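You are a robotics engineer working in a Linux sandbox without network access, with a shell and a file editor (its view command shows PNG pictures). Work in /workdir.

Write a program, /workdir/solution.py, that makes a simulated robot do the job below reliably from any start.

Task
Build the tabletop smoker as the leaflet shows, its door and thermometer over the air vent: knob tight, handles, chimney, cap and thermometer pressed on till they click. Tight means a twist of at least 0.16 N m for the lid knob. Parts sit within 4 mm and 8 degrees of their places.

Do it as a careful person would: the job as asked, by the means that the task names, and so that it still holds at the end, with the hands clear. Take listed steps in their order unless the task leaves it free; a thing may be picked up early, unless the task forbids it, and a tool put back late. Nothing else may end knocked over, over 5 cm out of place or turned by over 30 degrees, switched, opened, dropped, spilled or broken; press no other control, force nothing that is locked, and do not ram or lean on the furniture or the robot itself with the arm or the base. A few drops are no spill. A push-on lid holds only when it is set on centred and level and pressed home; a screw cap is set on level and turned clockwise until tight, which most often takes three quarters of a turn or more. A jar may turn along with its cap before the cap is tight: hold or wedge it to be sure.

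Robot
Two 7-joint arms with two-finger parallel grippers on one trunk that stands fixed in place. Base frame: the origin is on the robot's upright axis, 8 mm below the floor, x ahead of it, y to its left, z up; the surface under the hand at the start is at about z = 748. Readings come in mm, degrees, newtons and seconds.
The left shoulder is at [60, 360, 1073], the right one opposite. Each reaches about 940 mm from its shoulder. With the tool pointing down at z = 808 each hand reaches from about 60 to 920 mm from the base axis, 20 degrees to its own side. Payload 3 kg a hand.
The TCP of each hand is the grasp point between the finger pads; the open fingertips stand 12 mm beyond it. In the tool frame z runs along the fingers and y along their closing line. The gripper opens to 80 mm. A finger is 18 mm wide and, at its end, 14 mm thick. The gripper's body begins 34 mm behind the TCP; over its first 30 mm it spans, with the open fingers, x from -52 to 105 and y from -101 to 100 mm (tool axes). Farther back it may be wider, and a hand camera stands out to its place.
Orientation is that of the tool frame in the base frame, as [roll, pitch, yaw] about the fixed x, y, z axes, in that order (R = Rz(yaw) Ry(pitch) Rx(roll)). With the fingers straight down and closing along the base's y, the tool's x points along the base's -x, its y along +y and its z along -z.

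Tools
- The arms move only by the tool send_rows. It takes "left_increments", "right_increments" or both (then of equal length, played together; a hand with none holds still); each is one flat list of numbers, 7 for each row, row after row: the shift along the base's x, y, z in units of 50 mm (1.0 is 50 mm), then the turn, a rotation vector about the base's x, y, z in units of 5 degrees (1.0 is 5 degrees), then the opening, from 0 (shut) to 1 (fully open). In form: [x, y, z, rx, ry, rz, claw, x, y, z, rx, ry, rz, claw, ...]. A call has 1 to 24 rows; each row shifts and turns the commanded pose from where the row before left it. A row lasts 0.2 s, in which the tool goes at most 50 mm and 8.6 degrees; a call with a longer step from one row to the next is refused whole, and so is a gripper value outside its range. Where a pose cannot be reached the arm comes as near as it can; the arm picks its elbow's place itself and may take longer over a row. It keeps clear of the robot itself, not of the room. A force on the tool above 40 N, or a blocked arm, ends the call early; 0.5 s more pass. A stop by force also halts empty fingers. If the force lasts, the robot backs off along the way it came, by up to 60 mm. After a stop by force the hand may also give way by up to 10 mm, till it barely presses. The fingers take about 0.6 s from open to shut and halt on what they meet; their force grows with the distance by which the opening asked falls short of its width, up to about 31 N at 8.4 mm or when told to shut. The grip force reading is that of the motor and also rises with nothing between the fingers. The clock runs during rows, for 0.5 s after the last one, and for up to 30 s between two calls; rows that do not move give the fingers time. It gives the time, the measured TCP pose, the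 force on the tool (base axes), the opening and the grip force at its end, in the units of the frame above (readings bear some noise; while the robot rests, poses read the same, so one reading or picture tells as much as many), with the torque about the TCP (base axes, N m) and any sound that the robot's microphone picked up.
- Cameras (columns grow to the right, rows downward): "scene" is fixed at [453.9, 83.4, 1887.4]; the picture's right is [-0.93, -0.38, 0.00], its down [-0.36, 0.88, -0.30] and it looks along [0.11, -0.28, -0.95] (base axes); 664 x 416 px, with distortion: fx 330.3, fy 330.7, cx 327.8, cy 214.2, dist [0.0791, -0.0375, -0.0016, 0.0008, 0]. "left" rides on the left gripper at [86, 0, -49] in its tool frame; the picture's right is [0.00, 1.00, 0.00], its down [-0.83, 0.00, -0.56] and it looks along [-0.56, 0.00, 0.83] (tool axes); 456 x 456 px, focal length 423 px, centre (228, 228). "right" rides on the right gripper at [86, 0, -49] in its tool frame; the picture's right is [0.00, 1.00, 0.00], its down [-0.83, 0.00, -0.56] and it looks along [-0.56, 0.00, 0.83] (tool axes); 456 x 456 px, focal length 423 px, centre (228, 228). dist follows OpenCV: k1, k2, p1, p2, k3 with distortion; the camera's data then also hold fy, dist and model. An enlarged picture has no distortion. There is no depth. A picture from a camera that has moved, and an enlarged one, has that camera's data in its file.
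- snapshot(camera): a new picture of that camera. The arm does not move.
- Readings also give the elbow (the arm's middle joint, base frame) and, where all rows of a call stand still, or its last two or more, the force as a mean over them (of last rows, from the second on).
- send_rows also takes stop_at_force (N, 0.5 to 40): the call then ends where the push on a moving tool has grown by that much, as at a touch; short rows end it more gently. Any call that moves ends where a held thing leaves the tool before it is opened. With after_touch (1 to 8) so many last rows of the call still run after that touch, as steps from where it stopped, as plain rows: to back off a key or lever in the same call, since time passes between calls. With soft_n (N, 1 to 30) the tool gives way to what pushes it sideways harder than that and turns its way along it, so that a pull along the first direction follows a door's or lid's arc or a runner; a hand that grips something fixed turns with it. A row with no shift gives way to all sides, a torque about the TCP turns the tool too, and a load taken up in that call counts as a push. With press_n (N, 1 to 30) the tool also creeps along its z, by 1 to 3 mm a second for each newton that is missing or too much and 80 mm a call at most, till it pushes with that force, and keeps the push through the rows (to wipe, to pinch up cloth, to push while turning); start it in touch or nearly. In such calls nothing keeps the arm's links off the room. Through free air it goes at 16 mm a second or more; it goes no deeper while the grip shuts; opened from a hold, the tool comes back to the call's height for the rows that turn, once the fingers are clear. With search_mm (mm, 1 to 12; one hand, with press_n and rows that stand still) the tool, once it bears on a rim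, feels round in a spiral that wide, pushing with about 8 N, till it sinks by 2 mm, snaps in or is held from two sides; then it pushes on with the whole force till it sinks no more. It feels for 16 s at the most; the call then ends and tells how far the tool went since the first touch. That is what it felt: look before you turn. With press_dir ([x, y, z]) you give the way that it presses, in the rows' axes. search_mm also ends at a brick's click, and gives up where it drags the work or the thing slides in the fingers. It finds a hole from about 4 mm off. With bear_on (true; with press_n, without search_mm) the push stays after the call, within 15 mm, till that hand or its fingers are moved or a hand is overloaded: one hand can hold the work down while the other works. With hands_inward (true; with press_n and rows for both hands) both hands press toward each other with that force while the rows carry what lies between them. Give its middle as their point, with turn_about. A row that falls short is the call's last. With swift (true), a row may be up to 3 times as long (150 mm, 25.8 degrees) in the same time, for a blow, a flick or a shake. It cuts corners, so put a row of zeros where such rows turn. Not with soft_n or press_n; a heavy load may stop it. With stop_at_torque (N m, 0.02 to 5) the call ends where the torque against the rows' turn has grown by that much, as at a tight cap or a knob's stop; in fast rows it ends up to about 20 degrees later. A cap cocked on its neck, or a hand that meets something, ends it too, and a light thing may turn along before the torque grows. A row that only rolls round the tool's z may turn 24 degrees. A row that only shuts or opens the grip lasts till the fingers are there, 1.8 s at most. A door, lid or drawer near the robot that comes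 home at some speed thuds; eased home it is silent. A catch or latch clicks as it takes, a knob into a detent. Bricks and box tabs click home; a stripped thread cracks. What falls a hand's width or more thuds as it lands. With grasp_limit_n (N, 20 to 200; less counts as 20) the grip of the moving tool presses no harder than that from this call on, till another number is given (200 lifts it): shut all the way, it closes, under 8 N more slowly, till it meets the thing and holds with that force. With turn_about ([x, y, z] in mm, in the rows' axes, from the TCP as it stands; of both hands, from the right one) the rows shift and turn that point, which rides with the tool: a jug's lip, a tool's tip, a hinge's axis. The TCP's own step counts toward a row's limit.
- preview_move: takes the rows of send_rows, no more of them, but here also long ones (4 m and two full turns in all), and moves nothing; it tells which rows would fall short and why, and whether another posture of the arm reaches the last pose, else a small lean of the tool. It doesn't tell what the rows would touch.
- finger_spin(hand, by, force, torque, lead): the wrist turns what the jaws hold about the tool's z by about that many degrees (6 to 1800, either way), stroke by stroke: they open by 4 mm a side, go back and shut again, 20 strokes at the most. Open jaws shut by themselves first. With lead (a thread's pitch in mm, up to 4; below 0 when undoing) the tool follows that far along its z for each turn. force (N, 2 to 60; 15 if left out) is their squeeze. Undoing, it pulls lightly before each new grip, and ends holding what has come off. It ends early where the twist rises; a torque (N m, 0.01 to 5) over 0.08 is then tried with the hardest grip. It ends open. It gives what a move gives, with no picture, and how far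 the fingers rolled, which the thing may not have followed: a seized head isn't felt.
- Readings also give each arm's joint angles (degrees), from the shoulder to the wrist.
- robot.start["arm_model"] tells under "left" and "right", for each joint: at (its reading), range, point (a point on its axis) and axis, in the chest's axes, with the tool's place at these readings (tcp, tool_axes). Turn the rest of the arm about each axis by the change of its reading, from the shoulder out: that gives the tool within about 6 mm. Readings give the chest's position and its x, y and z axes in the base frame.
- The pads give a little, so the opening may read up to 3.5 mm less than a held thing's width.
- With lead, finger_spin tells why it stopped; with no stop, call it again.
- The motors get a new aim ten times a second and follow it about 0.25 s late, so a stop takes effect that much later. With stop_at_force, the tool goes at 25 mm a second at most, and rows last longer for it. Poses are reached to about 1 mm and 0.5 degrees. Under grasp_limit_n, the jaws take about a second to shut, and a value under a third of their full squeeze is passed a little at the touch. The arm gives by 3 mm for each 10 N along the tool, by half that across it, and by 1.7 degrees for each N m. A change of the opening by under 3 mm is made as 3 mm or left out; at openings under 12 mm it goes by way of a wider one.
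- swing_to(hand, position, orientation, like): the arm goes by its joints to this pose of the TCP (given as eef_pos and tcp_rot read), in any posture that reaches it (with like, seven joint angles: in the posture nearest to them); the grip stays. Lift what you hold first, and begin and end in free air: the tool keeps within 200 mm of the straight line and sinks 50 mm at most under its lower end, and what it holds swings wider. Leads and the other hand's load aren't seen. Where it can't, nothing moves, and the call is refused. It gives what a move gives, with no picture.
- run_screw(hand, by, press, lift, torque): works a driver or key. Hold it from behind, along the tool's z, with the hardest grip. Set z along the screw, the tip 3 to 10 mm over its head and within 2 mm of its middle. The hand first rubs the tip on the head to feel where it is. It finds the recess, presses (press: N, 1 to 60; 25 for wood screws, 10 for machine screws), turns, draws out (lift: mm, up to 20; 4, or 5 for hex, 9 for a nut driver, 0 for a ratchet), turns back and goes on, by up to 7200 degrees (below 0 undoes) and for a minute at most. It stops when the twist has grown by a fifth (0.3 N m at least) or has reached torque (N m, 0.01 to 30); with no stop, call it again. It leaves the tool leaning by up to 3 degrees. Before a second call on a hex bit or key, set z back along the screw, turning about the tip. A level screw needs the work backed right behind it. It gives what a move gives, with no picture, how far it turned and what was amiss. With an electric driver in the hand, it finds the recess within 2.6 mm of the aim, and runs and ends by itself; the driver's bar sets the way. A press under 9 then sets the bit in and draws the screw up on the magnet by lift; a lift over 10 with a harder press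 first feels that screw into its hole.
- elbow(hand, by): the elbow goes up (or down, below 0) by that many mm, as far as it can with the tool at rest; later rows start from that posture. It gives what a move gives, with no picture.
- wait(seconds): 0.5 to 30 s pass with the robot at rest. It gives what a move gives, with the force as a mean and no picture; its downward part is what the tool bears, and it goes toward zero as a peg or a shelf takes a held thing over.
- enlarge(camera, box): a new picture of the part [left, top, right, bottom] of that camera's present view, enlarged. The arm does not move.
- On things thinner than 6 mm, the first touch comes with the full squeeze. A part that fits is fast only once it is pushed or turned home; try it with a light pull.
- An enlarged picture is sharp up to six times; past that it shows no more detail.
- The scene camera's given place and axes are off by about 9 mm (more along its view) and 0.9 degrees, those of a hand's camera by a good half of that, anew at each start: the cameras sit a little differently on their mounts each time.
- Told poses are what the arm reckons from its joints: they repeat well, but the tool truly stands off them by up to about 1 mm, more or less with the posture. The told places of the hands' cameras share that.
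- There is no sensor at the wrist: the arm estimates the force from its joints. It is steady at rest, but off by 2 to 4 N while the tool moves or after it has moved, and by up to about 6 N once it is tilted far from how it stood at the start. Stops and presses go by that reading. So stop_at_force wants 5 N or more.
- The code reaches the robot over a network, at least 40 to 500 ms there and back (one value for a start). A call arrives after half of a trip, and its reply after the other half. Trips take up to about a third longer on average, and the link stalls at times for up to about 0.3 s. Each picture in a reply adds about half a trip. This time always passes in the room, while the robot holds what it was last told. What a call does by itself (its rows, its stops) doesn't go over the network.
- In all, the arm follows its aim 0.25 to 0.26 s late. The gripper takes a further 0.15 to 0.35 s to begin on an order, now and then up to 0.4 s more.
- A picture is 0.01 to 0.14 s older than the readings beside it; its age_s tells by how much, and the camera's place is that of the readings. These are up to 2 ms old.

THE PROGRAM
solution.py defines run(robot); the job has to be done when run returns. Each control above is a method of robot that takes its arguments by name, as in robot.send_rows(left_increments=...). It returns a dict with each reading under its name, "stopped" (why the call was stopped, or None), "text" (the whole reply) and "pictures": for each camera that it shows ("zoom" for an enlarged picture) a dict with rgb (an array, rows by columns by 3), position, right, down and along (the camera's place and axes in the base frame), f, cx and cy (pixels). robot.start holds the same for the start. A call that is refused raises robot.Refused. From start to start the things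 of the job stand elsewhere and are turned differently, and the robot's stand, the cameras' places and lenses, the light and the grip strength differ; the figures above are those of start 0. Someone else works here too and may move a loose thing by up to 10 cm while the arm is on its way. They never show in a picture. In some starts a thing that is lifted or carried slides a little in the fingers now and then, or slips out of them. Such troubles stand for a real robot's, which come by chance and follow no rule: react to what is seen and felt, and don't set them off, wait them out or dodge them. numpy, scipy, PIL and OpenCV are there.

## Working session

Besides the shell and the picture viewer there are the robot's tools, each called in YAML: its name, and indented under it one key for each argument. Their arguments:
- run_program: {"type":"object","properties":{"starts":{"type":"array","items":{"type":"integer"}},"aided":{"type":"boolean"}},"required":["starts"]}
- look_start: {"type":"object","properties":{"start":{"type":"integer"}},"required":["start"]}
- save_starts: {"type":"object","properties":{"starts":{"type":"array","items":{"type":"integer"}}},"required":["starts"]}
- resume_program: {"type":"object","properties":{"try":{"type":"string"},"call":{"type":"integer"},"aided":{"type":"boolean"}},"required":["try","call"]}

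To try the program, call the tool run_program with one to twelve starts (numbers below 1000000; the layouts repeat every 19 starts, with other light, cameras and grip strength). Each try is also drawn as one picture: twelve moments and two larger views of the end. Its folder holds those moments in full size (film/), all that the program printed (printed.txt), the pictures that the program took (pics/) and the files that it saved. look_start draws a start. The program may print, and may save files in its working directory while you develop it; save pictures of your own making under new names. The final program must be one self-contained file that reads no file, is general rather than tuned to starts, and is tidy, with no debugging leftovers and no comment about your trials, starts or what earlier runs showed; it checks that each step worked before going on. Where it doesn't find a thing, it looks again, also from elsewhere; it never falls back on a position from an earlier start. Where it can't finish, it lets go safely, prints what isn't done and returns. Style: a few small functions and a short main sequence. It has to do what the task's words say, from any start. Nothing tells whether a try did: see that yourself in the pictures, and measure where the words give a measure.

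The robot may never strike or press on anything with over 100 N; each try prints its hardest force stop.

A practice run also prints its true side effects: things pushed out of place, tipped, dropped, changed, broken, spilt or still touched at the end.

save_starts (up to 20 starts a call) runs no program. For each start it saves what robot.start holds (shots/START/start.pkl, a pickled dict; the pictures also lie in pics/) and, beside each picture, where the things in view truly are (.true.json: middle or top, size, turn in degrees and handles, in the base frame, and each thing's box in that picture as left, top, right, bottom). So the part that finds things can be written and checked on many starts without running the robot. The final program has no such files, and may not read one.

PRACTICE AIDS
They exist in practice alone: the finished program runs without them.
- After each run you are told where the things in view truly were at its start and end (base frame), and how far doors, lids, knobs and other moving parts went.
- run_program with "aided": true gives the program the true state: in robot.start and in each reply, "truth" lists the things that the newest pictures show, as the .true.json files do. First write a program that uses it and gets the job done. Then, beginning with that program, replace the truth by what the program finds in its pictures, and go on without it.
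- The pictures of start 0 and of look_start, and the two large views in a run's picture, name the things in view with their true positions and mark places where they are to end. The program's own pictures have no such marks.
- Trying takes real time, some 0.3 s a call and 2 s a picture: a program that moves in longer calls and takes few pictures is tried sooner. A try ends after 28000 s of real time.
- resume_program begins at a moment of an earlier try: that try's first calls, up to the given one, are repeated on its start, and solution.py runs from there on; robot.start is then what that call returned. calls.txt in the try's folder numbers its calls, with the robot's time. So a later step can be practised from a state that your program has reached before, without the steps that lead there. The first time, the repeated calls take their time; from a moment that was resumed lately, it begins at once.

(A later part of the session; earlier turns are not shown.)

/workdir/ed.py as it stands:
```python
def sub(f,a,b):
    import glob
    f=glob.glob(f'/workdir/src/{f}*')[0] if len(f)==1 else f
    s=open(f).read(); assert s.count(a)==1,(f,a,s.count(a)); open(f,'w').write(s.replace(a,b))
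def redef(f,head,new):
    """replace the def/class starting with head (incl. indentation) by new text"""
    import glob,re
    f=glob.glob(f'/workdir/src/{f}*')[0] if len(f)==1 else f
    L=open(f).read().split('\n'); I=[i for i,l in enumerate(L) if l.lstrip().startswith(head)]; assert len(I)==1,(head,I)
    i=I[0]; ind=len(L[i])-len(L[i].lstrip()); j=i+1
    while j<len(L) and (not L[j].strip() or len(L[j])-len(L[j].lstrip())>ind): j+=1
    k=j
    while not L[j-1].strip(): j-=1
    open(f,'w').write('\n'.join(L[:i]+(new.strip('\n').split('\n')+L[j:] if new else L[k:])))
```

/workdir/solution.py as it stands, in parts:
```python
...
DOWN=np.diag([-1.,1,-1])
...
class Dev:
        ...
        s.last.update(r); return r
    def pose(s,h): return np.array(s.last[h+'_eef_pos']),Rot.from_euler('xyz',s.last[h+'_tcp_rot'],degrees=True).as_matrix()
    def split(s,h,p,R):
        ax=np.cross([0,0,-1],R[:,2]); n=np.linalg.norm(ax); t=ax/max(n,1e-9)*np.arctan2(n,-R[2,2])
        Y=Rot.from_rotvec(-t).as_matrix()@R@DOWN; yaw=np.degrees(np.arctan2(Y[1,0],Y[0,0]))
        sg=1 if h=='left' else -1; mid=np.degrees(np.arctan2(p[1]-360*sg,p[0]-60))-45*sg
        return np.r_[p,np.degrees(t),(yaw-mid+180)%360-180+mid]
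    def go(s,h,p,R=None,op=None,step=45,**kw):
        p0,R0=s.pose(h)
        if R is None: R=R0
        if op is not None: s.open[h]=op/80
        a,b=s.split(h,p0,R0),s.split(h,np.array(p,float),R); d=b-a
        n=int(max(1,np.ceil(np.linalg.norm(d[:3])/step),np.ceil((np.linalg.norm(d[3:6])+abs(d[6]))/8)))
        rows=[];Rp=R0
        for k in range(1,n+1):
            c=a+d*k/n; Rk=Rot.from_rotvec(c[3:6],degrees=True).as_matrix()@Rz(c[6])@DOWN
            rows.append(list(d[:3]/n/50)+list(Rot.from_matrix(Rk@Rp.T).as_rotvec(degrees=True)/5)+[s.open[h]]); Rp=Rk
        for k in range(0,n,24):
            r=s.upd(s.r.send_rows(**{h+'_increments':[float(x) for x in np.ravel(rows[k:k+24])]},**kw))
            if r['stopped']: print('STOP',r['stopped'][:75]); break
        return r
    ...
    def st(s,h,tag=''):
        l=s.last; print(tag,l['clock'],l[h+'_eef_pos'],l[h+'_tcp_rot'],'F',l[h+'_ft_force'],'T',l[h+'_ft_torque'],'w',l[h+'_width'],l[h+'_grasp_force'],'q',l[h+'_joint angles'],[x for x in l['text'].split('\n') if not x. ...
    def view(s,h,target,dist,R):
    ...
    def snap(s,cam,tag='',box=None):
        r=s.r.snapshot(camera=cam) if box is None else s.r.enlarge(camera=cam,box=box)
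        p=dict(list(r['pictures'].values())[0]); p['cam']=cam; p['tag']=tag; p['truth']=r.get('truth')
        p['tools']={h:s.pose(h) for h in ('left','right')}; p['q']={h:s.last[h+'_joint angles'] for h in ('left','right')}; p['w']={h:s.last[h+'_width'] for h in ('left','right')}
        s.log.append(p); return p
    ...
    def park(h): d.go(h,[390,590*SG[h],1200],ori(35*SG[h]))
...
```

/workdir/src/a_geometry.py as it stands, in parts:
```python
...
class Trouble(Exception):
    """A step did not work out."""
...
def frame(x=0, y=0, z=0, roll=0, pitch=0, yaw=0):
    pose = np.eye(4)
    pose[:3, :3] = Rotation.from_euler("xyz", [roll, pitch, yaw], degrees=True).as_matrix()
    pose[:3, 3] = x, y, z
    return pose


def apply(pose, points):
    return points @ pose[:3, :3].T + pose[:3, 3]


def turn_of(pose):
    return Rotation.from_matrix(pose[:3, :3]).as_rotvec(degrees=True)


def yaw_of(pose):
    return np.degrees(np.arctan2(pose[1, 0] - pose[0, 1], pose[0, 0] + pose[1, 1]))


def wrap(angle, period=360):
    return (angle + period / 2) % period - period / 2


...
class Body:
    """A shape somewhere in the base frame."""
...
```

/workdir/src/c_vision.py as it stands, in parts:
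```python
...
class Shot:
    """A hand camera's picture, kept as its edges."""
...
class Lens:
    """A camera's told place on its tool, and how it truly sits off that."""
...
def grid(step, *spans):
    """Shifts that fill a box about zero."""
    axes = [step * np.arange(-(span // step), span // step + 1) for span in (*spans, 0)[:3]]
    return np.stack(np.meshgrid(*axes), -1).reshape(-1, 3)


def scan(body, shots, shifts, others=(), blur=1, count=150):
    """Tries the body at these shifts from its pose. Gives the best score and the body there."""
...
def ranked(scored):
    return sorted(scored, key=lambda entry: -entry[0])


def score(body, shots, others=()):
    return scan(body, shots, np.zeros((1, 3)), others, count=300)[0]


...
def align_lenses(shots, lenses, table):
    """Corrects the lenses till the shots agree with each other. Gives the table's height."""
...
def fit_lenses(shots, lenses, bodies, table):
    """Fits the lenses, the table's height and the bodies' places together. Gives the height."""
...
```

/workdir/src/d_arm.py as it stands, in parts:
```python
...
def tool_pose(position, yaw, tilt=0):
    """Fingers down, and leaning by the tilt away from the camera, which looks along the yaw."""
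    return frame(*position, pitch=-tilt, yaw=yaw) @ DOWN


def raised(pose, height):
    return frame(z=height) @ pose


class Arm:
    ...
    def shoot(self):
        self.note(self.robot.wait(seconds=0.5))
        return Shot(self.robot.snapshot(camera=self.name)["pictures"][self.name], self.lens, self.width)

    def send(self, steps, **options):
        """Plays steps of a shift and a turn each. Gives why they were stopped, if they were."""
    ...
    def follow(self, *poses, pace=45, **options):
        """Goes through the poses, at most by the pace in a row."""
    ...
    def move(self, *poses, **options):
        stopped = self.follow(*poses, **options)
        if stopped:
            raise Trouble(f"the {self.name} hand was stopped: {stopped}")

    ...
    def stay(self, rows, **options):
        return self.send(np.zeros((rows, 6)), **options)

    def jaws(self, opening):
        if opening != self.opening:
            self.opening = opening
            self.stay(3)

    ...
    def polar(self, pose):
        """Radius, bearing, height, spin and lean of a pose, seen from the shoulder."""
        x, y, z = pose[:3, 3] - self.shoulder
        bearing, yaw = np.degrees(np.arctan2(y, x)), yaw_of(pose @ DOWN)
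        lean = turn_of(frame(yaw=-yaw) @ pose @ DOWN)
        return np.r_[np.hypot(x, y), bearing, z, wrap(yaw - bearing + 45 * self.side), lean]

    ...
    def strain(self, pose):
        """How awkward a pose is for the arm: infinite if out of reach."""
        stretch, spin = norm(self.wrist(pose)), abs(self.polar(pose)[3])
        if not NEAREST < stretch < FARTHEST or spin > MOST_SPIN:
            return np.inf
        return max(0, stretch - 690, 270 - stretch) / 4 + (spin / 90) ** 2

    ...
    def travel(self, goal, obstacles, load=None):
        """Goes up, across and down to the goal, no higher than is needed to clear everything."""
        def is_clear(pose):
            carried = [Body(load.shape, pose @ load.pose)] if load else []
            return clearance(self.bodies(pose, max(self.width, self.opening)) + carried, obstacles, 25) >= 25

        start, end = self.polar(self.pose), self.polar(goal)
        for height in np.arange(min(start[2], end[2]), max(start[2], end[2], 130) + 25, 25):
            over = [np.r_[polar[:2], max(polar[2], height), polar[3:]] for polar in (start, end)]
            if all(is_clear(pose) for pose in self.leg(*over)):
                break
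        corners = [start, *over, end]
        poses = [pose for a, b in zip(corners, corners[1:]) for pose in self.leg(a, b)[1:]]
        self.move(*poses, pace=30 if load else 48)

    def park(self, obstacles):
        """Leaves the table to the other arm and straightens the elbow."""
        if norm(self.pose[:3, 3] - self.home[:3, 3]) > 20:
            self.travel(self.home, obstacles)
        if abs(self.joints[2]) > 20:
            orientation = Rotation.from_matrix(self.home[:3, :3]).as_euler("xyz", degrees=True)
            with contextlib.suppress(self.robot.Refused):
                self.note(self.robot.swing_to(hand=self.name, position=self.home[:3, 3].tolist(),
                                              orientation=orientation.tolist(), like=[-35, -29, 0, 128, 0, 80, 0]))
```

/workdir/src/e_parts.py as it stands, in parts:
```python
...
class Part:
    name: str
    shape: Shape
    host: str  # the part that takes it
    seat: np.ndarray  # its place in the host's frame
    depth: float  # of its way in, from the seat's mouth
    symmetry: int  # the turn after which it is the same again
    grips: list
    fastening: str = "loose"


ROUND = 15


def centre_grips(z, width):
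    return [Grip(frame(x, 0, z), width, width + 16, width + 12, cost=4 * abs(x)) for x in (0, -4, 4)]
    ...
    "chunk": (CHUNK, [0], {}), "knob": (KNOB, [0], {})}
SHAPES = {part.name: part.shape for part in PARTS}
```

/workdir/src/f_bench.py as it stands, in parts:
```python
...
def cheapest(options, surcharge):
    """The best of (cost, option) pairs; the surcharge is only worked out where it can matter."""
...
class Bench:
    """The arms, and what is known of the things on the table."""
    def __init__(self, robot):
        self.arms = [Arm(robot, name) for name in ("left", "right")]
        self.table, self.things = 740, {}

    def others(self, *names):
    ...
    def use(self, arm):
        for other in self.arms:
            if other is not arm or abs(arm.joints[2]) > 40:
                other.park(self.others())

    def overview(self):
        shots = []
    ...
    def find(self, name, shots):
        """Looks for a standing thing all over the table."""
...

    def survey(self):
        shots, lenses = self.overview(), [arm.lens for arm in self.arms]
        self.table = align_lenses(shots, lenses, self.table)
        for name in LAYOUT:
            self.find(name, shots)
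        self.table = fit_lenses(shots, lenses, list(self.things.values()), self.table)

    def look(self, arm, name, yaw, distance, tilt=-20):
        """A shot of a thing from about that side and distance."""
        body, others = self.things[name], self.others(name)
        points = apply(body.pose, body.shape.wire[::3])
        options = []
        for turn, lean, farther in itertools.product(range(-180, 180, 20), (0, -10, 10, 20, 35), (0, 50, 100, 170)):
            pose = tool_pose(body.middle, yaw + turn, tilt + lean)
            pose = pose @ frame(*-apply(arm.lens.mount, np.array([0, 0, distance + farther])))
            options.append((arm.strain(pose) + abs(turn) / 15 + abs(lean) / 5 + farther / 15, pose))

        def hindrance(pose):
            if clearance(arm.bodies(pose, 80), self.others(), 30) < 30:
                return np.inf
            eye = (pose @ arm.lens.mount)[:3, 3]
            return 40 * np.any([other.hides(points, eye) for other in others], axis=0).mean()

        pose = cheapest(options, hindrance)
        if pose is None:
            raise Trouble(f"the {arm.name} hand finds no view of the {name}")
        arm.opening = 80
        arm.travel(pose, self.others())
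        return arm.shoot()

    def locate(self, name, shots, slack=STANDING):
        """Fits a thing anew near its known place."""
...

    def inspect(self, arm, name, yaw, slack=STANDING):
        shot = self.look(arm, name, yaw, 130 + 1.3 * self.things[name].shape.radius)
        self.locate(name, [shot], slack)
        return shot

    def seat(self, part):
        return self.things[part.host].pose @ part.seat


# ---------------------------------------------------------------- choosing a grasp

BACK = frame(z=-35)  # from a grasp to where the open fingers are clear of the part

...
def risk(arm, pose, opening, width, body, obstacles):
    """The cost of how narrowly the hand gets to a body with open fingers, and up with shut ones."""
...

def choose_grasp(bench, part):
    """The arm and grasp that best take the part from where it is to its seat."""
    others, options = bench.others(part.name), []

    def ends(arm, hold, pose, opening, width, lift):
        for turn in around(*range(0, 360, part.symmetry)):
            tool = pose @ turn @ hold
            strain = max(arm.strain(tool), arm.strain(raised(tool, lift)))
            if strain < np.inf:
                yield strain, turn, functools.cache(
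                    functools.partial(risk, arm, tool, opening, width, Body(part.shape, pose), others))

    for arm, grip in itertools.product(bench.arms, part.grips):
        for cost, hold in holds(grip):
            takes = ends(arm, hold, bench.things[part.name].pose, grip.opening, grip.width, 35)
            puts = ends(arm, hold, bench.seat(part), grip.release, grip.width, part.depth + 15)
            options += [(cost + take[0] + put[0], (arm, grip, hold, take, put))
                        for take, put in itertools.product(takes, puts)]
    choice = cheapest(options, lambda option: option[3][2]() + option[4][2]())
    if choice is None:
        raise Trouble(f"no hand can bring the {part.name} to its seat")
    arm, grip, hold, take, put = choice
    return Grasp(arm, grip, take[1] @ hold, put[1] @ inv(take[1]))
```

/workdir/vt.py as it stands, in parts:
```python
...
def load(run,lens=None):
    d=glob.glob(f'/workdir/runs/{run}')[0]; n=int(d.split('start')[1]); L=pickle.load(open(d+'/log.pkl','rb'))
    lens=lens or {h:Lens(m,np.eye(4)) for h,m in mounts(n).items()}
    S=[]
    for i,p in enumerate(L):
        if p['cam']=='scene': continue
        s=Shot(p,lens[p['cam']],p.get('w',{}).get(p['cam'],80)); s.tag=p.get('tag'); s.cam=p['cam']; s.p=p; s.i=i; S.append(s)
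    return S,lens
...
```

```bash
cd /workdir && python3 - <<'E'
from ed import *
sub('e','''    fastening: str = "loose"
''','''    fastening: str = "loose"

    @property
    def headroom(self):
        """The height over its seat at which it is clear of its host."""
        return SHAPES[self.host].bounds.high[2] - self.seat[2, 3] + 12
''')
sub('e','SHAPES = {part.name: part.shape for part in PARTS}','SHAPES = {"bowl": BOWL} | {part.name: part.shape for part in PARTS}')
sub('f','part.depth + 15)','part.headroom)')
sub('d','np.arange(min(start[2], end[2]), max','np.arange(max(start[2], end[2]), max')
sub('d','over = [np.r_[polar[:2], max(polar[2], height), polar[3:]]','over = [np.r_[polar[:2], height, polar[3:]]')
sub('f','''        self.table, self.things = 740, {}
''','''        self.table, self.things, self.arm = 740, {}, self.arms[0]
''')
sub('f','''                other.park(self.others())
''','''                other.park(self.others())
        self.arm = arm
''')
redef('f','def inspect','''
    def inspect(self, name, yaw, tilt=0):
        shot = self.look(name, yaw, 140 + 1.2 * self.things[name].shape.radius, tilt)
        self.locate(name, [shot])
        return shot
''')
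sub('f','def look(self, arm, name, yaw, distance, tilt=-20):','def look(self, name, yaw, distance, tilt):')
sub('f','body, others = self.things[name], self.others(name)\n','arm, body, others = self.arm, self.things[name], self.others(name)\n')
sub('f','''        return self.things[part.host].pose @ part.seat
''','''        return self.things[part.host].pose @ part.seat

    def is_seated(self, part):
        miss = inv(self.seat(part)) @ self.things[part.name].pose
        return norm(miss[:3, 3]) < 3.8 and (part.symmetry == ROUND or abs(wrap(yaw_of(miss), part.symmetry)) < 5)
''')
E
cat > src/g_steps.py <<'E'


# ---------------------------------------------------------------- bringing a part to its seat

LEANING = [3, 3, 1, 3, 3, 8]  # the slack of a thing that may lean
HELD = [2, 0.3, 2, 0.5, 3, 1]  # and that of a thing between the pads


def heading(pose):
    return yaw_of(pose @ DOWN)


def feel(arm, goal, pace=2.5):
    """Goes toward the goal till the hand meets something. Gives the way that is left."""
    left = np.inf
    while True:
        stopped = arm.follow(goal, pace=pace, stop_at_force=6)
        before, left = left, norm(goal[:3, 3] - arm.pose[:3, 3])
        if not stopped or left < 4 or left > before - 1.5:
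            return left


def reach(arm, goal):
    """Goes to a goal that should be free."""
    if feel(arm, goal, pace=4.5) > 4:
        raise Trouble(f"something is in the way of the {arm.name} hand")
    arm.aim(goal)


def is_holding(grasp):
    return grasp.arm.opening == 0 and abs(grasp.arm.width - grasp.grip.width) < min(4, 0.6 * grasp.grip.width)


def let_go(arm, opening):
    if arm.push > 6:
        arm.stay(4, press_n=2, press_dir=DOWNWARD)
    arm.jaws(opening)
    arm.move(arm.pose @ BACK, pace=8)


def take(bench, part, grasp):
    def target():
        return bench.things[part.name].pose @ grasp.hold

    arm = grasp.arm
    side_view = bench.inspect(part.name, heading(target()) - 70 * arm.side)
    arm.opening = grasp.grip.opening
    arm.travel(target() @ BACK, bench.others())
    bench.locate(part.name, [side_view, arm.shoot()], STANDING if part.name in LAYOUT else LEANING)
    arm.aim(target() @ BACK)
    reach(arm, target())
    arm.jaws(0)
    if not is_holding(grasp):
        raise Trouble(f"the fingers did not close on the {part.name}")
    arm.move(target() @ inv(grasp.hold) @ frame(z=35) @ grasp.hold, pace=7)


def line_up(bench, part, grasp, host_view):
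    """Finds how the part lies between the pads, and where its host is as seen from there."""
    arm, shot = grasp.arm, grasp.arm.shoot()
    pads, body = arm.pose @ frame(z=3), Body(part.shape, arm.pose @ inv(grasp.hold))
    slides = grid(0.5, 8, 0, 8) @ pads[:3, :3].T
    slid = ranked(scan(Body(part.shape, pads @ frame(pitch=swing) @ inv(pads) @ body.pose), [shot], slides)
                  for swing in range(-12, 13, 3))[0][1]
    for each in (body, slid):
        fit(each, [shot], HELD, about=pads)
    if score(slid, [shot]) > score(body, [shot]) + 0.1:
        body = slid
    grasp.hold = inv(body.pose) @ arm.pose
    fit(bench.things[part.host], [host_view, shot], STANDING, bench.others(part.name) + [body])


def insert(bench, part, grasp, host_view):
    def over(height):
        return raised(bench.seat(part) @ grasp.turn @ grasp.hold, height)

    def is_in():
        height = arm.pose[2, 3] - over(0)[2, 3]
        return height < (2.5 if part.fastening == "loose" else max(part.depth / 2, part.depth - 10))

    arm = grasp.arm
    arm.travel(over(part.headroom), bench.others(part.name), Body(part.shape, inv(grasp.hold)))
    line_up(bench, part, grasp, host_view)
    arm.aim(over(part.headroom))
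    arm.clicked = False
    for attempt in range(3):
        if attempt or part.headroom > part.depth + 25:
            reach(arm, over(part.depth + 7))
            line_up(bench, part, grasp, host_view)
            arm.aim(over(part.depth + 7))
        feel(arm, over(-2))
        if not is_in():
            arm.stay(4, press_n=8, press_dir=DOWNWARD, search_mm=4)
        if is_in():
            return
        arm.move(over(part.depth + 10), pace=6)
    raise Trouble(f"the {part.name} does not go into its seat")


def put_back(bench, part, grasp):
    origin = bench.things[part.name].pose @ grasp.hold
    grasp.arm.travel(raised(origin, 50), bench.others(part.name), Body(part.shape, inv(grasp.hold)))
    grasp.arm.aim(raised(origin, 50))
    feel(grasp.arm, raised(origin, -2))


def bring(bench, part):
    """Sets the part into its seat, or else back where it was."""
    grasp = choose_grasp(bench, part)
    arm = grasp.arm
    bench.use(arm)
    host_view = bench.inspect(part.host, heading(bench.seat(part) @ grasp.turn @ grasp.hold) - 70 * arm.side, -15)
    try:
        take(bench, part, grasp)
        insert(bench, part, grasp, host_view)
        bench.things[part.name] = Body(part.shape, bench.seat(part))
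        if part.fastening == "press":
            press_till_click(arm)
    except Trouble:
        if is_holding(grasp):
            put_back(bench, part, grasp)
        raise
    finally:
        let_go(arm, max(arm.opening, grasp.grip.release))


# ---------------------------------------------------------------- fastening

def press_till_click(arm):
    for force in (12, 18, 24, 30, 30, 30):
        if not arm.clicked:
            arm.stay(8, press_n=force, press_dir=DOWNWARD)


def push_home(bench, part):
    """Presses on the part's top with shut fingers."""
    body, others = bench.things[part.name], bench.others(part.name)
    poses = [(tilt, body.pose @ tool_pose([0, 0, part.shape.bounds.high[2] + 4], yaw, tilt) @ frame(z=-12))
             for yaw in range(0, 360, 90) for tilt in range(-24, 25, 6)]
    options = [(arm.strain(raised(pose, 30)) + abs(tilt) / 3 + 5 * (arm is not bench.arm), (arm, pose))
               for arm in bench.arms for tilt, pose in poses]
    choice = cheapest(options, lambda option: risk(*option, 0, 0, body, others))
    if choice is None:
        raise Trouble(f"no hand can press on the {part.name}")
    arm, pose = choice
    bench.use(arm)
    arm.opening, arm.clicked = 0, False
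    arm.travel(raised(pose, 30), bench.others())
    arm.aim(raised(pose, 30))
    feel(arm, raised(pose, -5))
    press_till_click(arm)
    let_go(arm, 0)
    if not arm.clicked:
        raise Trouble(f"the {part.name} did not click")


def widest_stroke(bench):
    """The arm that can turn the knob farthest in one grip, and its poses from first to last."""
    head, options = apply(bench.things["knob"].pose, np.array([0, 0, 31])), []
    for arm, tilt in itertools.product(bench.arms, (0, 3, 6, 10)):
        middle = arm.polar(tool_pose(head, 0))[1] - 45 * arm.side
        poses = [tool_pose(head, middle + spin, tilt) for spin in range(140, -141, -20)]
        for fine, run in itertools.groupby(poses, lambda pose: arm.strain(pose) < np.inf):
            run = list(run)
            options.append((fine * len(run) / (3 + tilt), (arm, run)))
    return ranked(options)[0][1]


def turn_knob(arm, poses):
    """One stroke, bearing down so that the lid stays. Gives the twist that the knob held at its end."""
    bear = dict(press_n=20, press_dir=DOWNWARD, bear_on=True)
    arm.aim(poses[0])
    arm.jaws(0)
    if abs(arm.width - 30) > 4:
        raise Trouble("the fingers did not close on the knob")
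    arm.stay(4, **bear)
    free = arm.twist
    for rows in np.array_split(np.tile([0, 0, 0, 0, 0, -20 / 7], (7 * len(poses) - 7, 1)), len(poses) // 3 + 1):
        if arm.send(rows, stop_at_torque=0.35, **bear) or arm.twist - free > 0.4:
            break
    twist = arm.twist
    arm.stay(4, press_n=2, press_dir=DOWNWARD)
    arm.jaws(42)
    return twist - arm.twist


def tighten(bench):
    arm, poses = widest_stroke(bench)
    bench.use(arm)
    arm.opening = 42
    arm.travel(poses[0] @ BACK, bench.others())
    reach(arm, poses[0])
    for _ in range(0, 8 * 360, 20 * len(poses)):
        twist = turn_knob(arm, poses)
        if twist > 0.35:
            break
        arm.move(*arm.leg(arm.polar(arm.pose), arm.polar(poses[0])))
    let_go(arm, 42)
    if twist <= 0.35:
        raise Trouble("the knob does not get tight")


# ---------------------------------------------------------------- the job

def install(bench, part):
    """Seats and fastens a part and looks whether it sits right, in a few attempts at most."""
    for _ in range(4):
        try:
            if not bench.is_seated(part):
                bring(bench, part)
            if part.fastening == "screw":
                tighten(bench)
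            elif part.fastening != "loose" and not bench.arm.clicked:
                push_home(bench, part)
            bench.locate(part.host, [bench.inspect(part.name, heading(bench.arm.pose))])
            if bench.is_seated(part):
                return
        except Missing as missing:
            print(f"{part.name}: {missing}")
            bench.search_for(missing.name)
        except Trouble as trouble:
            print(f"{part.name}: {trouble}")
    raise Trouble(f"the {part.name} could not be fitted")


def run(robot):
    bench, to_do = Bench(robot), list(PARTS)
    try:
        bench.survey()
        while to_do:
            install(bench, to_do[0])
            to_do.pop(0)
        print("The smoker is built.")
    except (Trouble, robot.Refused) as trouble:
        print(f"Stopped: {trouble}. Not done: {', '.join(part.name for part in to_do)}.")
    with contextlib.suppress(Trouble, robot.Refused):
        bench.arm.park(bench.others())
E
python3 - <<'E'
from ed import *
redef('f','def survey','''
    def survey(self):
        shots, lenses = self.overview(), [arm.lens for arm in self.arms]
        self.table = align_lenses(shots, lenses, self.table)
        for name in LAYOUT:
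            self.find(name, shots)
        self.table = fit_lenses(shots, lenses, list(self.things.values()), self.table)
        for name in LAYOUT.keys() - self.things.keys():
            self.search_for(name)

    def search_for(self, name):
        name = next((holder for holder, entry in LAYOUT.items() if name in entry[2]), name)
        self.things.pop(name, None)
        self.find(name, self.overview())
        if name not in self.things:
            raise Trouble(f"the {name} is nowhere to be seen")
''')
E
cat > devpatch.py <<'E'


# ======== development logging
import sys, time, pickle, traceback, builtins
np.set_printoptions(precision=1, suppress=True, linewidth=200)
G = dict(bench=None, clock=0, shots=[], fits=[], calls=0, t0=time.time(), truth=None)
def log(*a): open("out.txt", "a").write(f"{G['clock']:.0f}|{G['calls']} " + " ".join(map(str, a)) + "\n")
def print(*a): log("PRINT", *a)
def six(P): return np.r_[P[:3, 3], turn_of(P)].round(1)
def who(): return [f.name for f in traceback.extract_stack()[:-2] if f.name not in ("wrapped", "<genexpr>", "<lambda>")]
def sname(shape): return next((k for k, v in globals().items() if v is shape and k.isupper()), "?")
class Spy:
    def __init__(s, r): s.r = r; s.start = r.start; s.Refused = r.Refused
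    def __getattr__(s, n):
        def call(**k):
            r = getattr(s.r, n)(**k); G["calls"] += 1; G["clock"] = r.get("clock", G["clock"])
            if n in ("snapshot", "enlarge"): G["truth"] = r.get("truth")
            h = "left" if "left_increments" in k or k.get("hand") == "left" else "right"
            extra = [x[:260] for x in r["text"].split("\n") if x and not x.startswith(("left_", "right_", "chest", "clock")) and "joints allow" not in x] if n != "snapshot" else []
            extra = [x[:17] if "changed by as much" in x else x for x in extra]
            opts = {a: b for a, b in k.items() if "increments" not in a and a != "press_dir"}
            if n == "send_rows" and (opts or extra or not any(k[h + "_increments"][:6])) or n == "swing_to":
                log("   .", "/".join(who()[-4:-1]), h[0], opts if n == "send_rows" else n, np.array(r[h + "_eef_pos"]), "F", np.array(r[h + "_ft_force"]), "Tz", r[h + "_ft_torque"][2], "w", r[h + "_width"], *extra)
            return r
        return call
_shot = Shot.__init__
def shot_init(s, picture, lens, opening):
    _shot(s, picture, lens, opening); b = G["bench"]; s.i = len(G["shots"])
    G["shots"].append(dict(picture, cam=next(a.name for a in b.arms if a.lens is lens), opening=opening, mount=lens.mount, error=lens.error, truth=G["truth"], call=G["calls"], table=b.table,
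                           tag=G.get("part", "") + ":" + "/".join(who()[-3:-1]), things={k: (sname(v.shape), v.pose) for k, v in b.things.items()}, tool=b.arm.pose, q=b.arm.joints))
Shot.__init__ = shot_init
_fit = fit
def fit(body, shots, slack, others=(), about=None, **o):
    before = body.pose; r = _fit(body, shots, slack, others, about, **o); w = who()
    if "search" not in w:
        G["fits"].append(dict(shape=sname(body.shape), before=before, pose=body.pose, shots=[s.i for s in shots], others=[(sname(v.shape), v.pose) for v in others], who=w[-1], part=G.get("part"), slack=slack, about=about))
        log(f"  fit#{len(G['fits']) - 1}", w[-1], sname(body.shape), [s.i for s in shots], r, "at", np.r_[body.pose[:3, 3], yaw_of(body.pose)], "score", [round(float(score(body, [s], others)), 2) for s in shots])
    return r
def traced(name, after=None, owner=None):
    f = getattr(owner, name) if owner else globals()[name]
    def wrapped(*a, **k):
        if name == "install": G["part"] = a[1].name; log("==", a[1].name, f"real {time.time() - G['t0']:.0f} cpu {time.process_time():.0f}"); dump()
        r = f(*a, **k)
        if after: log(" ", name, after(r, *a))
        return r
    setattr(owner, name, wrapped) if owner else globals().__setitem__(name, wrapped)
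def dump():
    b = G["bench"]
    G.setdefault("states", {})[G.get("part")] = dict(call=G["calls"], table=b.table, things={k: (sname(v.shape), v.pose) for k, v in b.things.items()}, lens=[(a.lens.mount, a.lens.error) for a in b.arms], arm=b.arms.index(b.arm))
traced("install")
traced("choose_grasp", lambda g, b, p: f"{g.arm.name} grip {p.grips.index(g.grip) if g.grip in p.grips else -1} tilt {-np.degrees(np.arcsin(g.hold[2, 0])):.0f} j3 {g.arm.joints[2]}")
traced("turn_knob", lambda r, *a: r)
traced("insert", lambda r, b, p, g, v: f"IN {p.name} {six(inv(b.seat(p)) @ g.arm.pose @ inv(g.turn @ g.hold))}")
traced("is_seated", lambda r, b, p: f"{r} {six(inv(b.seat(p)) @ b.things[p.name].pose)}", Bench)
traced("survey", lambda r, b: f"table {b.table:.1f} lens {[six(a.lens.error) for a in b.arms]} missing {set(SHAPES) - set(b.things)}", Bench)
_init = Bench.__init__
def bench_init(s, robot):
    G["bench"] = s; _init(s, robot)
    if STATE:
        s.table, s.arm = STATE["table"], s.arms[STATE["arm"]]; s.things = {k: Body(globals()[n], np.array(p)) for k, (n, p) in STATE["things"].items()}
        for a, (m, e) in zip(s.arms, STATE["lens"]): a.lens = Lens(np.array(m), np.array(e))
        s.survey = lambda: None
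        del PARTS[:[p.name for p in PARTS].index(STATE["part"])]
    if LAST: del PARTS[[p.name for p in PARTS].index(LAST) + 1:]
Bench.__init__ = bench_init
_run = run
def run(robot):
    try: _run(Spy(robot))
    except Exception: log("CRASH", traceback.format_exc())
    finally:
        log(f"END real {time.time() - G['t0']:.0f} cpu {time.process_time():.0f}")
        pickle.dump({k: G.get(k) for k in ("shots", "fits", "states")}, open("dev.pkl", "wb"))
E
cat > mk.py <<'E'
"""mk.py [final] [last=PART] [from=RUN:PART]  -> solution.py"""
import glob,sys,pickle,numpy as np
A=dict((a.split('=')+[1])[:2] for a in sys.argv[1:])
s=''.join(open(f).read() for f in sorted(glob.glob('/workdir/src/*.py')))
if 'final' not in A:
    st=None
    if 'from' in A:
        r,p=A['from'].split(':'); st=pickle.load(open(f'runs/{r}/dev.pkl','rb'))['states'][p]; print('resume at call',st['call'])
        st=dict(st,part=p,table=float(st['table']),things={k:(n,P.tolist()) for k,(n,P) in st['things'].items()},lens=[(m.tolist(),e.tolist()) for m,e in st['lens']])
    s+=f"\nSTATE={st!r}\nLAST={A.get('last')!r}\n"+open('devpatch.py').read()+(open(A['extra']).read() if 'extra' in A else '')
compile(s,'solution.py','exec'); open('/workdir/solution.py','w').write(s); print(len(s.split('\n')),'lines')
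E
python3 mk.py; python3 -m pyflakes solution.py 2>&1 | head
```

```text
1253 lines
python3.13: No module named pyflakes
```

run_program:
  starts: [0,3]
  aided: true

```text
start 0: the program ran to its end; ended at 614 s after 317 calls; force stops 0; side effects: none; picture: runs/017_start0/film.png
truly, at the start (base frame, mm): fire bowl middle [650.0, -298.0, 798.0], turned -119.0 degrees; charcoal basket middle [643.0, -78.0, 769.0], turned -129.0 degrees; hickory chunk middle [516.0, -114.0, 766.0], turned -111.0 degrees; smoker barrel middle [901.0, -166.0, 814.0], turned -144.0 degrees; fire door middle [372.0, -399.0, 792.0], turned -119.0 degrees; water pan middle [337.0, -559.0, 780.0], turned -125.0 degrees; cooking grate middle [705.0, 111.0, 761.0], turned -109.0 degrees; smoker lid middle [553.0, -492.0, 783.0], turned -100.0 degrees; side handle middle [552.0, -691.0, 771.0], turned -99.0 degrees; side handle middle [544.0, -741.0, 771.0], turned -99.0 degrees; chimney middle [437.0, -284.0, 788.0], turned -119.0 degrees; chimney cap middle [410.0, -334.0, 772.0], turned -119.0 degrees; lid thermometer middle [467.0, -231.0, 784.0], turned -119.0 degrees; parts stand middle [415.0, -323.0, 771.0], turned -119.0 degrees
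truly, at the end (base frame, mm): fire bowl middle [650.0, -298.0, 798.0], turned -119.0 degrees; charcoal basket middle [647.0, -296.0, 809.0], turned -138.0 degrees; hickory chunk middle [646.0, -297.0, 809.0], turned -145.0 degrees; smoker barrel middle [643.0, -294.0, 902.0], turned -125.0 degrees; fire door middle [569.0, -241.0, 894.0], turned 55.0 degrees; water pan middle [337.0, -559.0, 780.0], turned -125.0 degrees; cooking grate middle [705.0, 111.0, 761.0], turned -109.0 degrees; smoker lid middle [553.0, -492.0, 783.0], turned -100.0 degrees; side handle middle [552.0, -691.0, 771.0], turned -99.0 degrees; side handle middle [544.0, -741.0, 771.0], turned -99.0 degrees; lid knob middle [402.0, -750.0, 765.0], turned 135.0 degrees; chimney middle [437.0, -284.0, 788.0], turned -119.0 degrees; chimney cap middle [410.0, -334.0, 772.0], turned -119.0 degrees; lid thermometer middle [467.0, -231.0, 784.0], turned -119.0 degrees

start 3: the program ran to its end; ended at 617 s after 265 calls; force stops 0; side effects: none; picture: runs/017_start3/film.png
truly, at the start (base frame, mm): fire bowl middle [735.0, 59.0, 786.0], turned -70.0 degrees; charcoal basket middle [540.0, 161.0, 757.0], turned -62.0 degrees; hickory chunk middle [523.0, 15.0, 754.0], turned -78.0 degrees; smoker barrel middle [729.0, 331.0, 802.0], turned -50.0 degrees; fire door middle [636.0, -242.0, 780.0], turned -70.0 degrees; water pan middle [735.0, -442.0, 768.0], turned -51.0 degrees; cooking grate middle [467.0, 372.0, 749.0], turned -60.0 degrees; smoker lid middle [808.0, -158.0, 771.0], turned -59.0 degrees; side handle middle [904.0, -326.0, 758.0], turned -55.0 degrees; side handle middle [933.0, -367.0, 758.0], turned -55.0 degrees; lid knob middle [680.0, -319.0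, 753.0], turned -39.0 degrees; chimney middle [593.0, -117.0, 776.0], turned -70.0 degrees; chimney cap middle [612.0, -171.0, 760.0], turned -70.0 degrees; lid thermometer middle [573.0, -60.0, 772.0], turned -70.0 degrees; parts stand middle [608.0, -159.0, 759.0], turned -70.0 degrees; hopper middle [379.0, 558.0, 773.0], turned -70.0 degrees
truly, at the end (base frame, mm): fire bowl middle [736.0, 59.0, 786.0], turned -70.0 degrees; charcoal basket middle [734.0, 59.0, 797.0], turned -67.0 degrees; hickory chunk middle [733.0, 61.0, 797.0], turned -62.0 degrees; smoker barrel middle [737.0, 60.0, 897.0], turned 105.0 degrees; fire door middle [636.0, -242.0, 780.0], turned -70.0 degrees; water pan middle [735.0, -442.0, 768.0], turned -51.0 degrees; cooking grate middle [467.0, 372.0, 749.0], turned -60.0 degrees; smoker lid middle [808.0, -158.0, 771.0], turned -59.0 degrees; side handle middle [904.0, -326.0, 758.0], turned -55.0 degrees; side handle middle [933.0, -367.0, 758.0], turned -55.0 degrees; lid knob middle [680.0, -319.0, 753.0], turned -39.0 degrees; chimney middle [593.0, -117.0, 776.0], turned -70.0 degrees; chimney cap middle [612.0, -171.0, 760.0], turned -70.0 degrees; lid thermometer middle [573.0, -60.0, 772.0], turned -70.0 degrees; hopper middle [379.0, 558.0, 773.0], turned -70.0 degrees; skin spout middle [522.0, 591.0, 786.0], turned 98.0 degrees
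```

```bash
cd /workdir && grep -v "   \. " runs/017_start0/out.txt | cut -c1-170 | head -90
```

```text
85|46   survey table 747.8 lens [array([ 3.4,  0.9, -0.2,  0.1, -0.1,  0.4]), array([ -4.5,  -2.2, -10.6,  -0.5,  -0.3,  -0.2])] missing set()
85|46 == basket real 202 cpu 133
85|46   is_seated False [-108.6  189.2  -40.    -0.     0.    25.8]
85|46   choose_grasp right grip 0 tilt 0 j3 20.6
121|49   fit#0 locate BOWL [14] [ 0.5 -0.6  0.1 -0.   0.   2.3] at [ 647.  -297.   748.   -26.6] score [0.3]
125|52   fit#1 locate BASKET [15] [ 0.4 -0.3  0.   0.   0.   0.3] at [643.4 -78.5 747.9  -2.9] score [0.27]
131|55   fit#2 locate BASKET [15, 16] [-0.  -0.2 -0.   0.   0.  -0.6] at [643.3 -78.2 747.9  -3.5] score [0.27, 0.26]
147|66   fit#3 line_up BASKET [17] [ 0.2 -0.1 -0.6  0.   0.5  0. ] at [ 646.3 -298.1  860.2  -11.7] score [0.13]
147|66   fit#4 line_up BASKET [17] [ 1.4  0.2 -2.5  0.8 -1.5  0.3] at [ 646.9 -297.5  860.3  -12. ] score [0.28]
147|66   fit#5 line_up BOWL [14, 17] [-0.3  0.   0.5  0.   0.   0.3] at [ 646.8 -296.9  748.5  -26.3] score [0.3, 0.18]
158|75   fit#6 line_up BASKET [18] [ 0.7  0.4 -1.1  0.5 -0.3  0.3] at [ 646.4 -297.7  805.6  -11.3] score [0.3]
158|75   fit#7 line_up BASKET [18] [ 0.3  0.4 -0.7  0.5 -0.3  0.2] at [ 646.4 -297.8  805.7  -11.3] score [0.29]
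158|75   fit#8 line_up BOWL [14, 18] [-0.1 -0.1 -0.   0.  -0.  -0.1] at [ 646.7 -297.   748.4  -26.4] score [0.34, 0.11]
164|79   insert IN basket [ 0.8  0.4  2.   0.1 -0.6  0.1]
170|84   fit#9 locate BASKET [19] [-0.2 -0.3  0.1 -0.  -0.  -0.4] at [ 646.8 -296.8  788.5  -26.8] score [0.29]
170|84   fit#10 locate BOWL [19] [ 0.1 -0.5 -0.3 -0.  -0.  -3.7] at [ 646.6 -296.5  748.1  -30.1] score [0.32]
170|84   is_seated True [ 0.3 -0.1  0.4  0.   0.   3.3]
170|84 == chunk real 286 cpu 136
170|84   is_seated False [-199.1  103.9  -43.7   -0.1    0.    17.4]
170|84   choose_grasp right grip 0 tilt 0 j3 14.8
176|87   fit#11 locate BASKET [20] [-0.3 -0.3  0.3  0.   0.1 -0.4] at [ 646.9 -296.9  788.8  -27.2] score [0.27]
181|90   fit#12 locate CHUNK [21] [ 0.2 -0.3  0.1  0.   0.  -0.1] at [ 516.  -114.1  748.2   -9.4] score [0.43]
186|93   fit#13 locate CHUNK [21, 22] [-0.1 -0.4  0.5 -0.1  0.   3.7] at [ 515.8 -114.   748.7   -5.8] score [0.42, 0.43]
202|103   fit#14 line_up CHUNK [23] [-0.2  0.4  0.7 -0.4  0.   0. ] at [ 646.8 -295.7  842.9  -42.4] score [0.29]
202|103   fit#15 line_up CHUNK [23] [ 1.2  0.4 -0.3 -0.4 -0.  -0.1] at [ 646.9 -295.6  842.9  -42.3] score [0.29]
202|103   fit#16 line_up BASKET [20, 23] [-0.5  0.2 -0.2 -0.1  0.   3.1] at [ 646.6 -296.5  788.7  -24.1] score [0.25, 0.27]
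211|112   fit#17 line_up CHUNK [24] [-0.3  0.1 -0.2  0.2  0.1 -0. ] at [ 646.  -296.2  818.5  -39.2] score [0.29]
211|112   fit#18 line_up CHUNK [24] [ 0.3  0.2 -0.5  0.1 -1.1 -0.1] at [ 647.1 -294.4  817.7  -39.1] score [0.31]
211|112   fit#19 line_up BASKET [20, 24] [-0.2  0.  -0.3 -0.1  0.  -0.6] at [ 646.4 -296.4  788.4  -24.7] score [0.25, 0.31]
218|116   insert IN chunk [ 0.2 -0.6  0.1 -0.1 -0.1 -0.3]
224|121   fit#20 locate CHUNK [25] [ 0.1  0.3  0.1  0.  -0.  -0.1] at [ 646.1 -297.6  791.6  -24.8] score [0.38]
224|121   fit#21 locate BASKET [25] [ 0.4 -0.1  0.2  0.1 -0.  -1. ] at [ 646.7 -296.6  788.6  -25.7] score [0.27]
224|121   is_seated True [-0.2 -1.2 -0.1 -0.  -0.   0.8]
224|121 == barrel real 353 cpu 139
224|121   is_seated False [160.9 237.5 -88.9  -0.   -0.1 -23.6]
224|121   choose_grasp right grip 15 tilt 0 j3 6.9
232|124   fit#22 locate BOWL [26] [ 0.3 -0.1  0.2 -0.   0.1 -0.6] at [ 647.3 -296.7  748.4  -30.7] score [0.32]
240|127   fit#23 locate BARREL [27] [ 0.2  0.5  0.1  0.   0.  -0.4] at [ 904.9 -170.6  747.7  -54.1] score [0.4]
245|130   fit#24 locate BARREL [27, 28] [-0.2 -0.   0.4 -0.1  0.1  0. ] at [ 904.3 -170.9  748.   -54.1] score [0.42, 0.36]
262|140   fit#25 line_up BARREL [29] [ 0.7  0.2 -0.7 -0.6  0.5 -0.1] at [ 647.9 -298.9  860.3  -30.5] score [0.21]
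262|140   fit#26 line_up BARREL [29] [-1.4  0.6  0.1 -0.   0.3  0.2] at [ 649.1 -299.4  861.3  -30.8] score [0.32]
262|140   fit#27 line_up BOWL [26, 29] [-0.4 -0.4 -0.   0.   0.  -4.4] at [ 646.7 -296.8  748.3  -35.1] score [0.29, 0.35]
269|144   insert IN barrel [ 0.5 -0.2  1.3  0.2 -0.1  0.1]
277|149   fit#28 locate BARREL [30] [-0.1  0.2 -0.4 -0.1 -0.1  0.4] at [ 646.8 -296.8  835.9  -34.7] score [0.35]
277|149   fit#29 locate BOWL [30] [ 0.5  0.4 -0.   0.1  0.  -0.3] at [ 646.9 -297.3  748.3  -35.4] score [0.3]
277|149   is_seated True [-0.6  0.6 -0.3 -0.2 -0.2  0.7]
277|149 == door real 413 cpu 142
277|149   is_seated False [ -68.5 -241.6 -102.6   -0.     0.1    6.2]
277|149   choose_grasp right grip 0 tilt -18 j3 10.0
284|152   fit#30 locate BARREL [31] [-0.2  0.2  0.  -0.   0.  -0.1] at [ 646.8 -297.   836.   -34.8] score [0.35]
292|156   fit#31 locate DOOR [32] [ 0.1 -0.2 -0.  -0.   0.   0.1] at [ 370.6 -398.3  757.4  -28.4] score [0.21]
298|159   fit#32 locate DOOR [32, 33] [ 2.2  0.7  1.4  1.  -2.8  0.4] at [ 373.4 -398.8  758.8  -28. ] score [0.27, 0.32]
320|172   fit#33 line_up DOOR [34] [-2.1  0.3  1.7  0.3  0.4  0.8] at [ 566.  -241.1  977.2  144.5] score [0.44]
320|172   fit#34 line_up DOOR [34] [-0.2  0.3 -0.2  0.3  0.5  0.7] at [ 565.9 -241.1  977.1  144.5] score [0.44]
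320|172   fit#35 line_up BARREL [31, 34] [ 0.1 -0.  -0.1 -0.   0.   0. ] at [ 646.8 -297.1  835.8  -34.8] score [0.34, 0.4]
331|181   fit#36 line_up DOOR [35] [-1.7  0.2  1.1 -0.2  2.9 -0.3] at [ 567.5 -243.4  912.2  145.4] score [0.21]
331|181   fit#37 line_up DOOR [35] [-0.9  0.1  1.2 -0.3  0.6 -0.7] at [ 564.  -241.2  912.8  145.7] score [0.19]
331|181   fit#38 line_up BARREL [31, 35] [-0.3  0.   0.2 -0.  -0.  -0. ] at [ 646.6 -296.9  836.   -34.8] score [0.33, 0.36]
347|194   fit#39 line_up DOOR [36] [-0.1 -0.   0.2 -0.9  0.4 -0.3] at [ 566.2 -242.9  914.7  145. ] score [0.2]
347|194   fit#40 line_up DOOR [36] [-0.9  0.1  0.2 -0.4  0.3 -0.8] at [ 564.4 -241.3  916.5  145.6] score [0.22]
347|194   fit#41 line_up BARREL [31, 36] [ 1.1  0.4 -0.   0.1 -0.1 -0.4] at [ 647.7 -297.2  836.   -35.1] score [0.32, 0.35]
364|207   fit#42 line_up DOOR [37] [-0.  -0.3 -0.1 -0.2 -0.4 -0.5] at [ 567.9 -240.7  914.3  145.5] score [0.2]
364|207   fit#43 line_up DOOR [37] [-0.  -0.1  0.  -0.   0.5 -0.3] at [ 566.6 -239.6  915.3  145.3] score [0.22]
364|207   fit#44 line_up BARREL [31, 37] [-0.1 -0.2  0.   0.  -0.   0.2] at [ 647.5 -297.3  836.1  -35. ] score [0.32, 0.35]
397|222 PRINT door: the door does not go into its seat
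397|222   is_seated False [ -69.6 -240.3 -100.9    1.1   -2.6    6.9]
397|222   choose_grasp right grip 2 tilt -18 j3 40.9
414|227   fit#45 locate BARREL [38] [-0.4 -0.2 -0.3 -0.   0.  -0. ] at [ 648.  -297.2  835.8  -35. ] score [0.32]
422|231   fit#46 locate DOOR [39] [ 0.3  0.7 -0.   0.  -0.1 -0.1] at [ 370.5 -397.4  758.8  -28.1] score [0.23]
428|234   fit#47 locate DOOR [39, 40] [ 1.  -0.3 -0.6 -0.1 -1.4 -0.1] at [ 371.8 -397.6  758.3  -28.2] score [0.25, 0.24]
450|247   fit#48 line_up DOOR [41] [-2.6  0.1  1.9 -0.7  0.6 -0.6] at [ 566.6 -240.8  977.9  145.2] score [0.25]
450|247   fit#49 line_up DOOR [41] [-0.4  0.2 -0.2 -0.   0.4  0.5] at [ 564.5 -238.2  979.   144.3] score [0.44]
450|247   fit#50 line_up BARREL [38, 41] [-0.1 -0.2 -0.  -0.   0.   0.1] at [ 647.8 -297.3  835.7  -34.9] score [0.35, 0.37]
460|256   fit#51 line_up DOOR [42] [-0.9  0.1  1.  -0.1  1.5 -0.8] at [ 569.2 -243.3  912.8  145.7] score [0.2]
460|256   fit#52 line_up DOOR [42] [-0.1  0.2  0.1  0.2 -1.4 -0.7] at [ 565.8 -240.7  914.8  145.7] score [0.21]
460|256   fit#53 line_up BARREL [38, 42] [-0.1  0.1  0.2 -0.  -0.   0. ] at [ 647.7 -297.2  835.9  -34.9] score [0.33, 0.35]
474|262   insert IN door [-0.6  0.3 -2.2 -0.1 -0.7  0.5]
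486|268   fit#54 locate DOOR [43] [ 0.3  1.5  0.  -0.  -0.   0.3] at [ 566.8 -244.1  859.9  -34.6] score [0.18]
486|268 PRINT door: the door is not where it was expected
571|314 PRINT Stopped: the stand is nowhere to be seen. Not done: door, left handle, right handle, pan, grate, lid, knob, chimney, cap, thermometer.
614|317 END real 863 cpu 197
```

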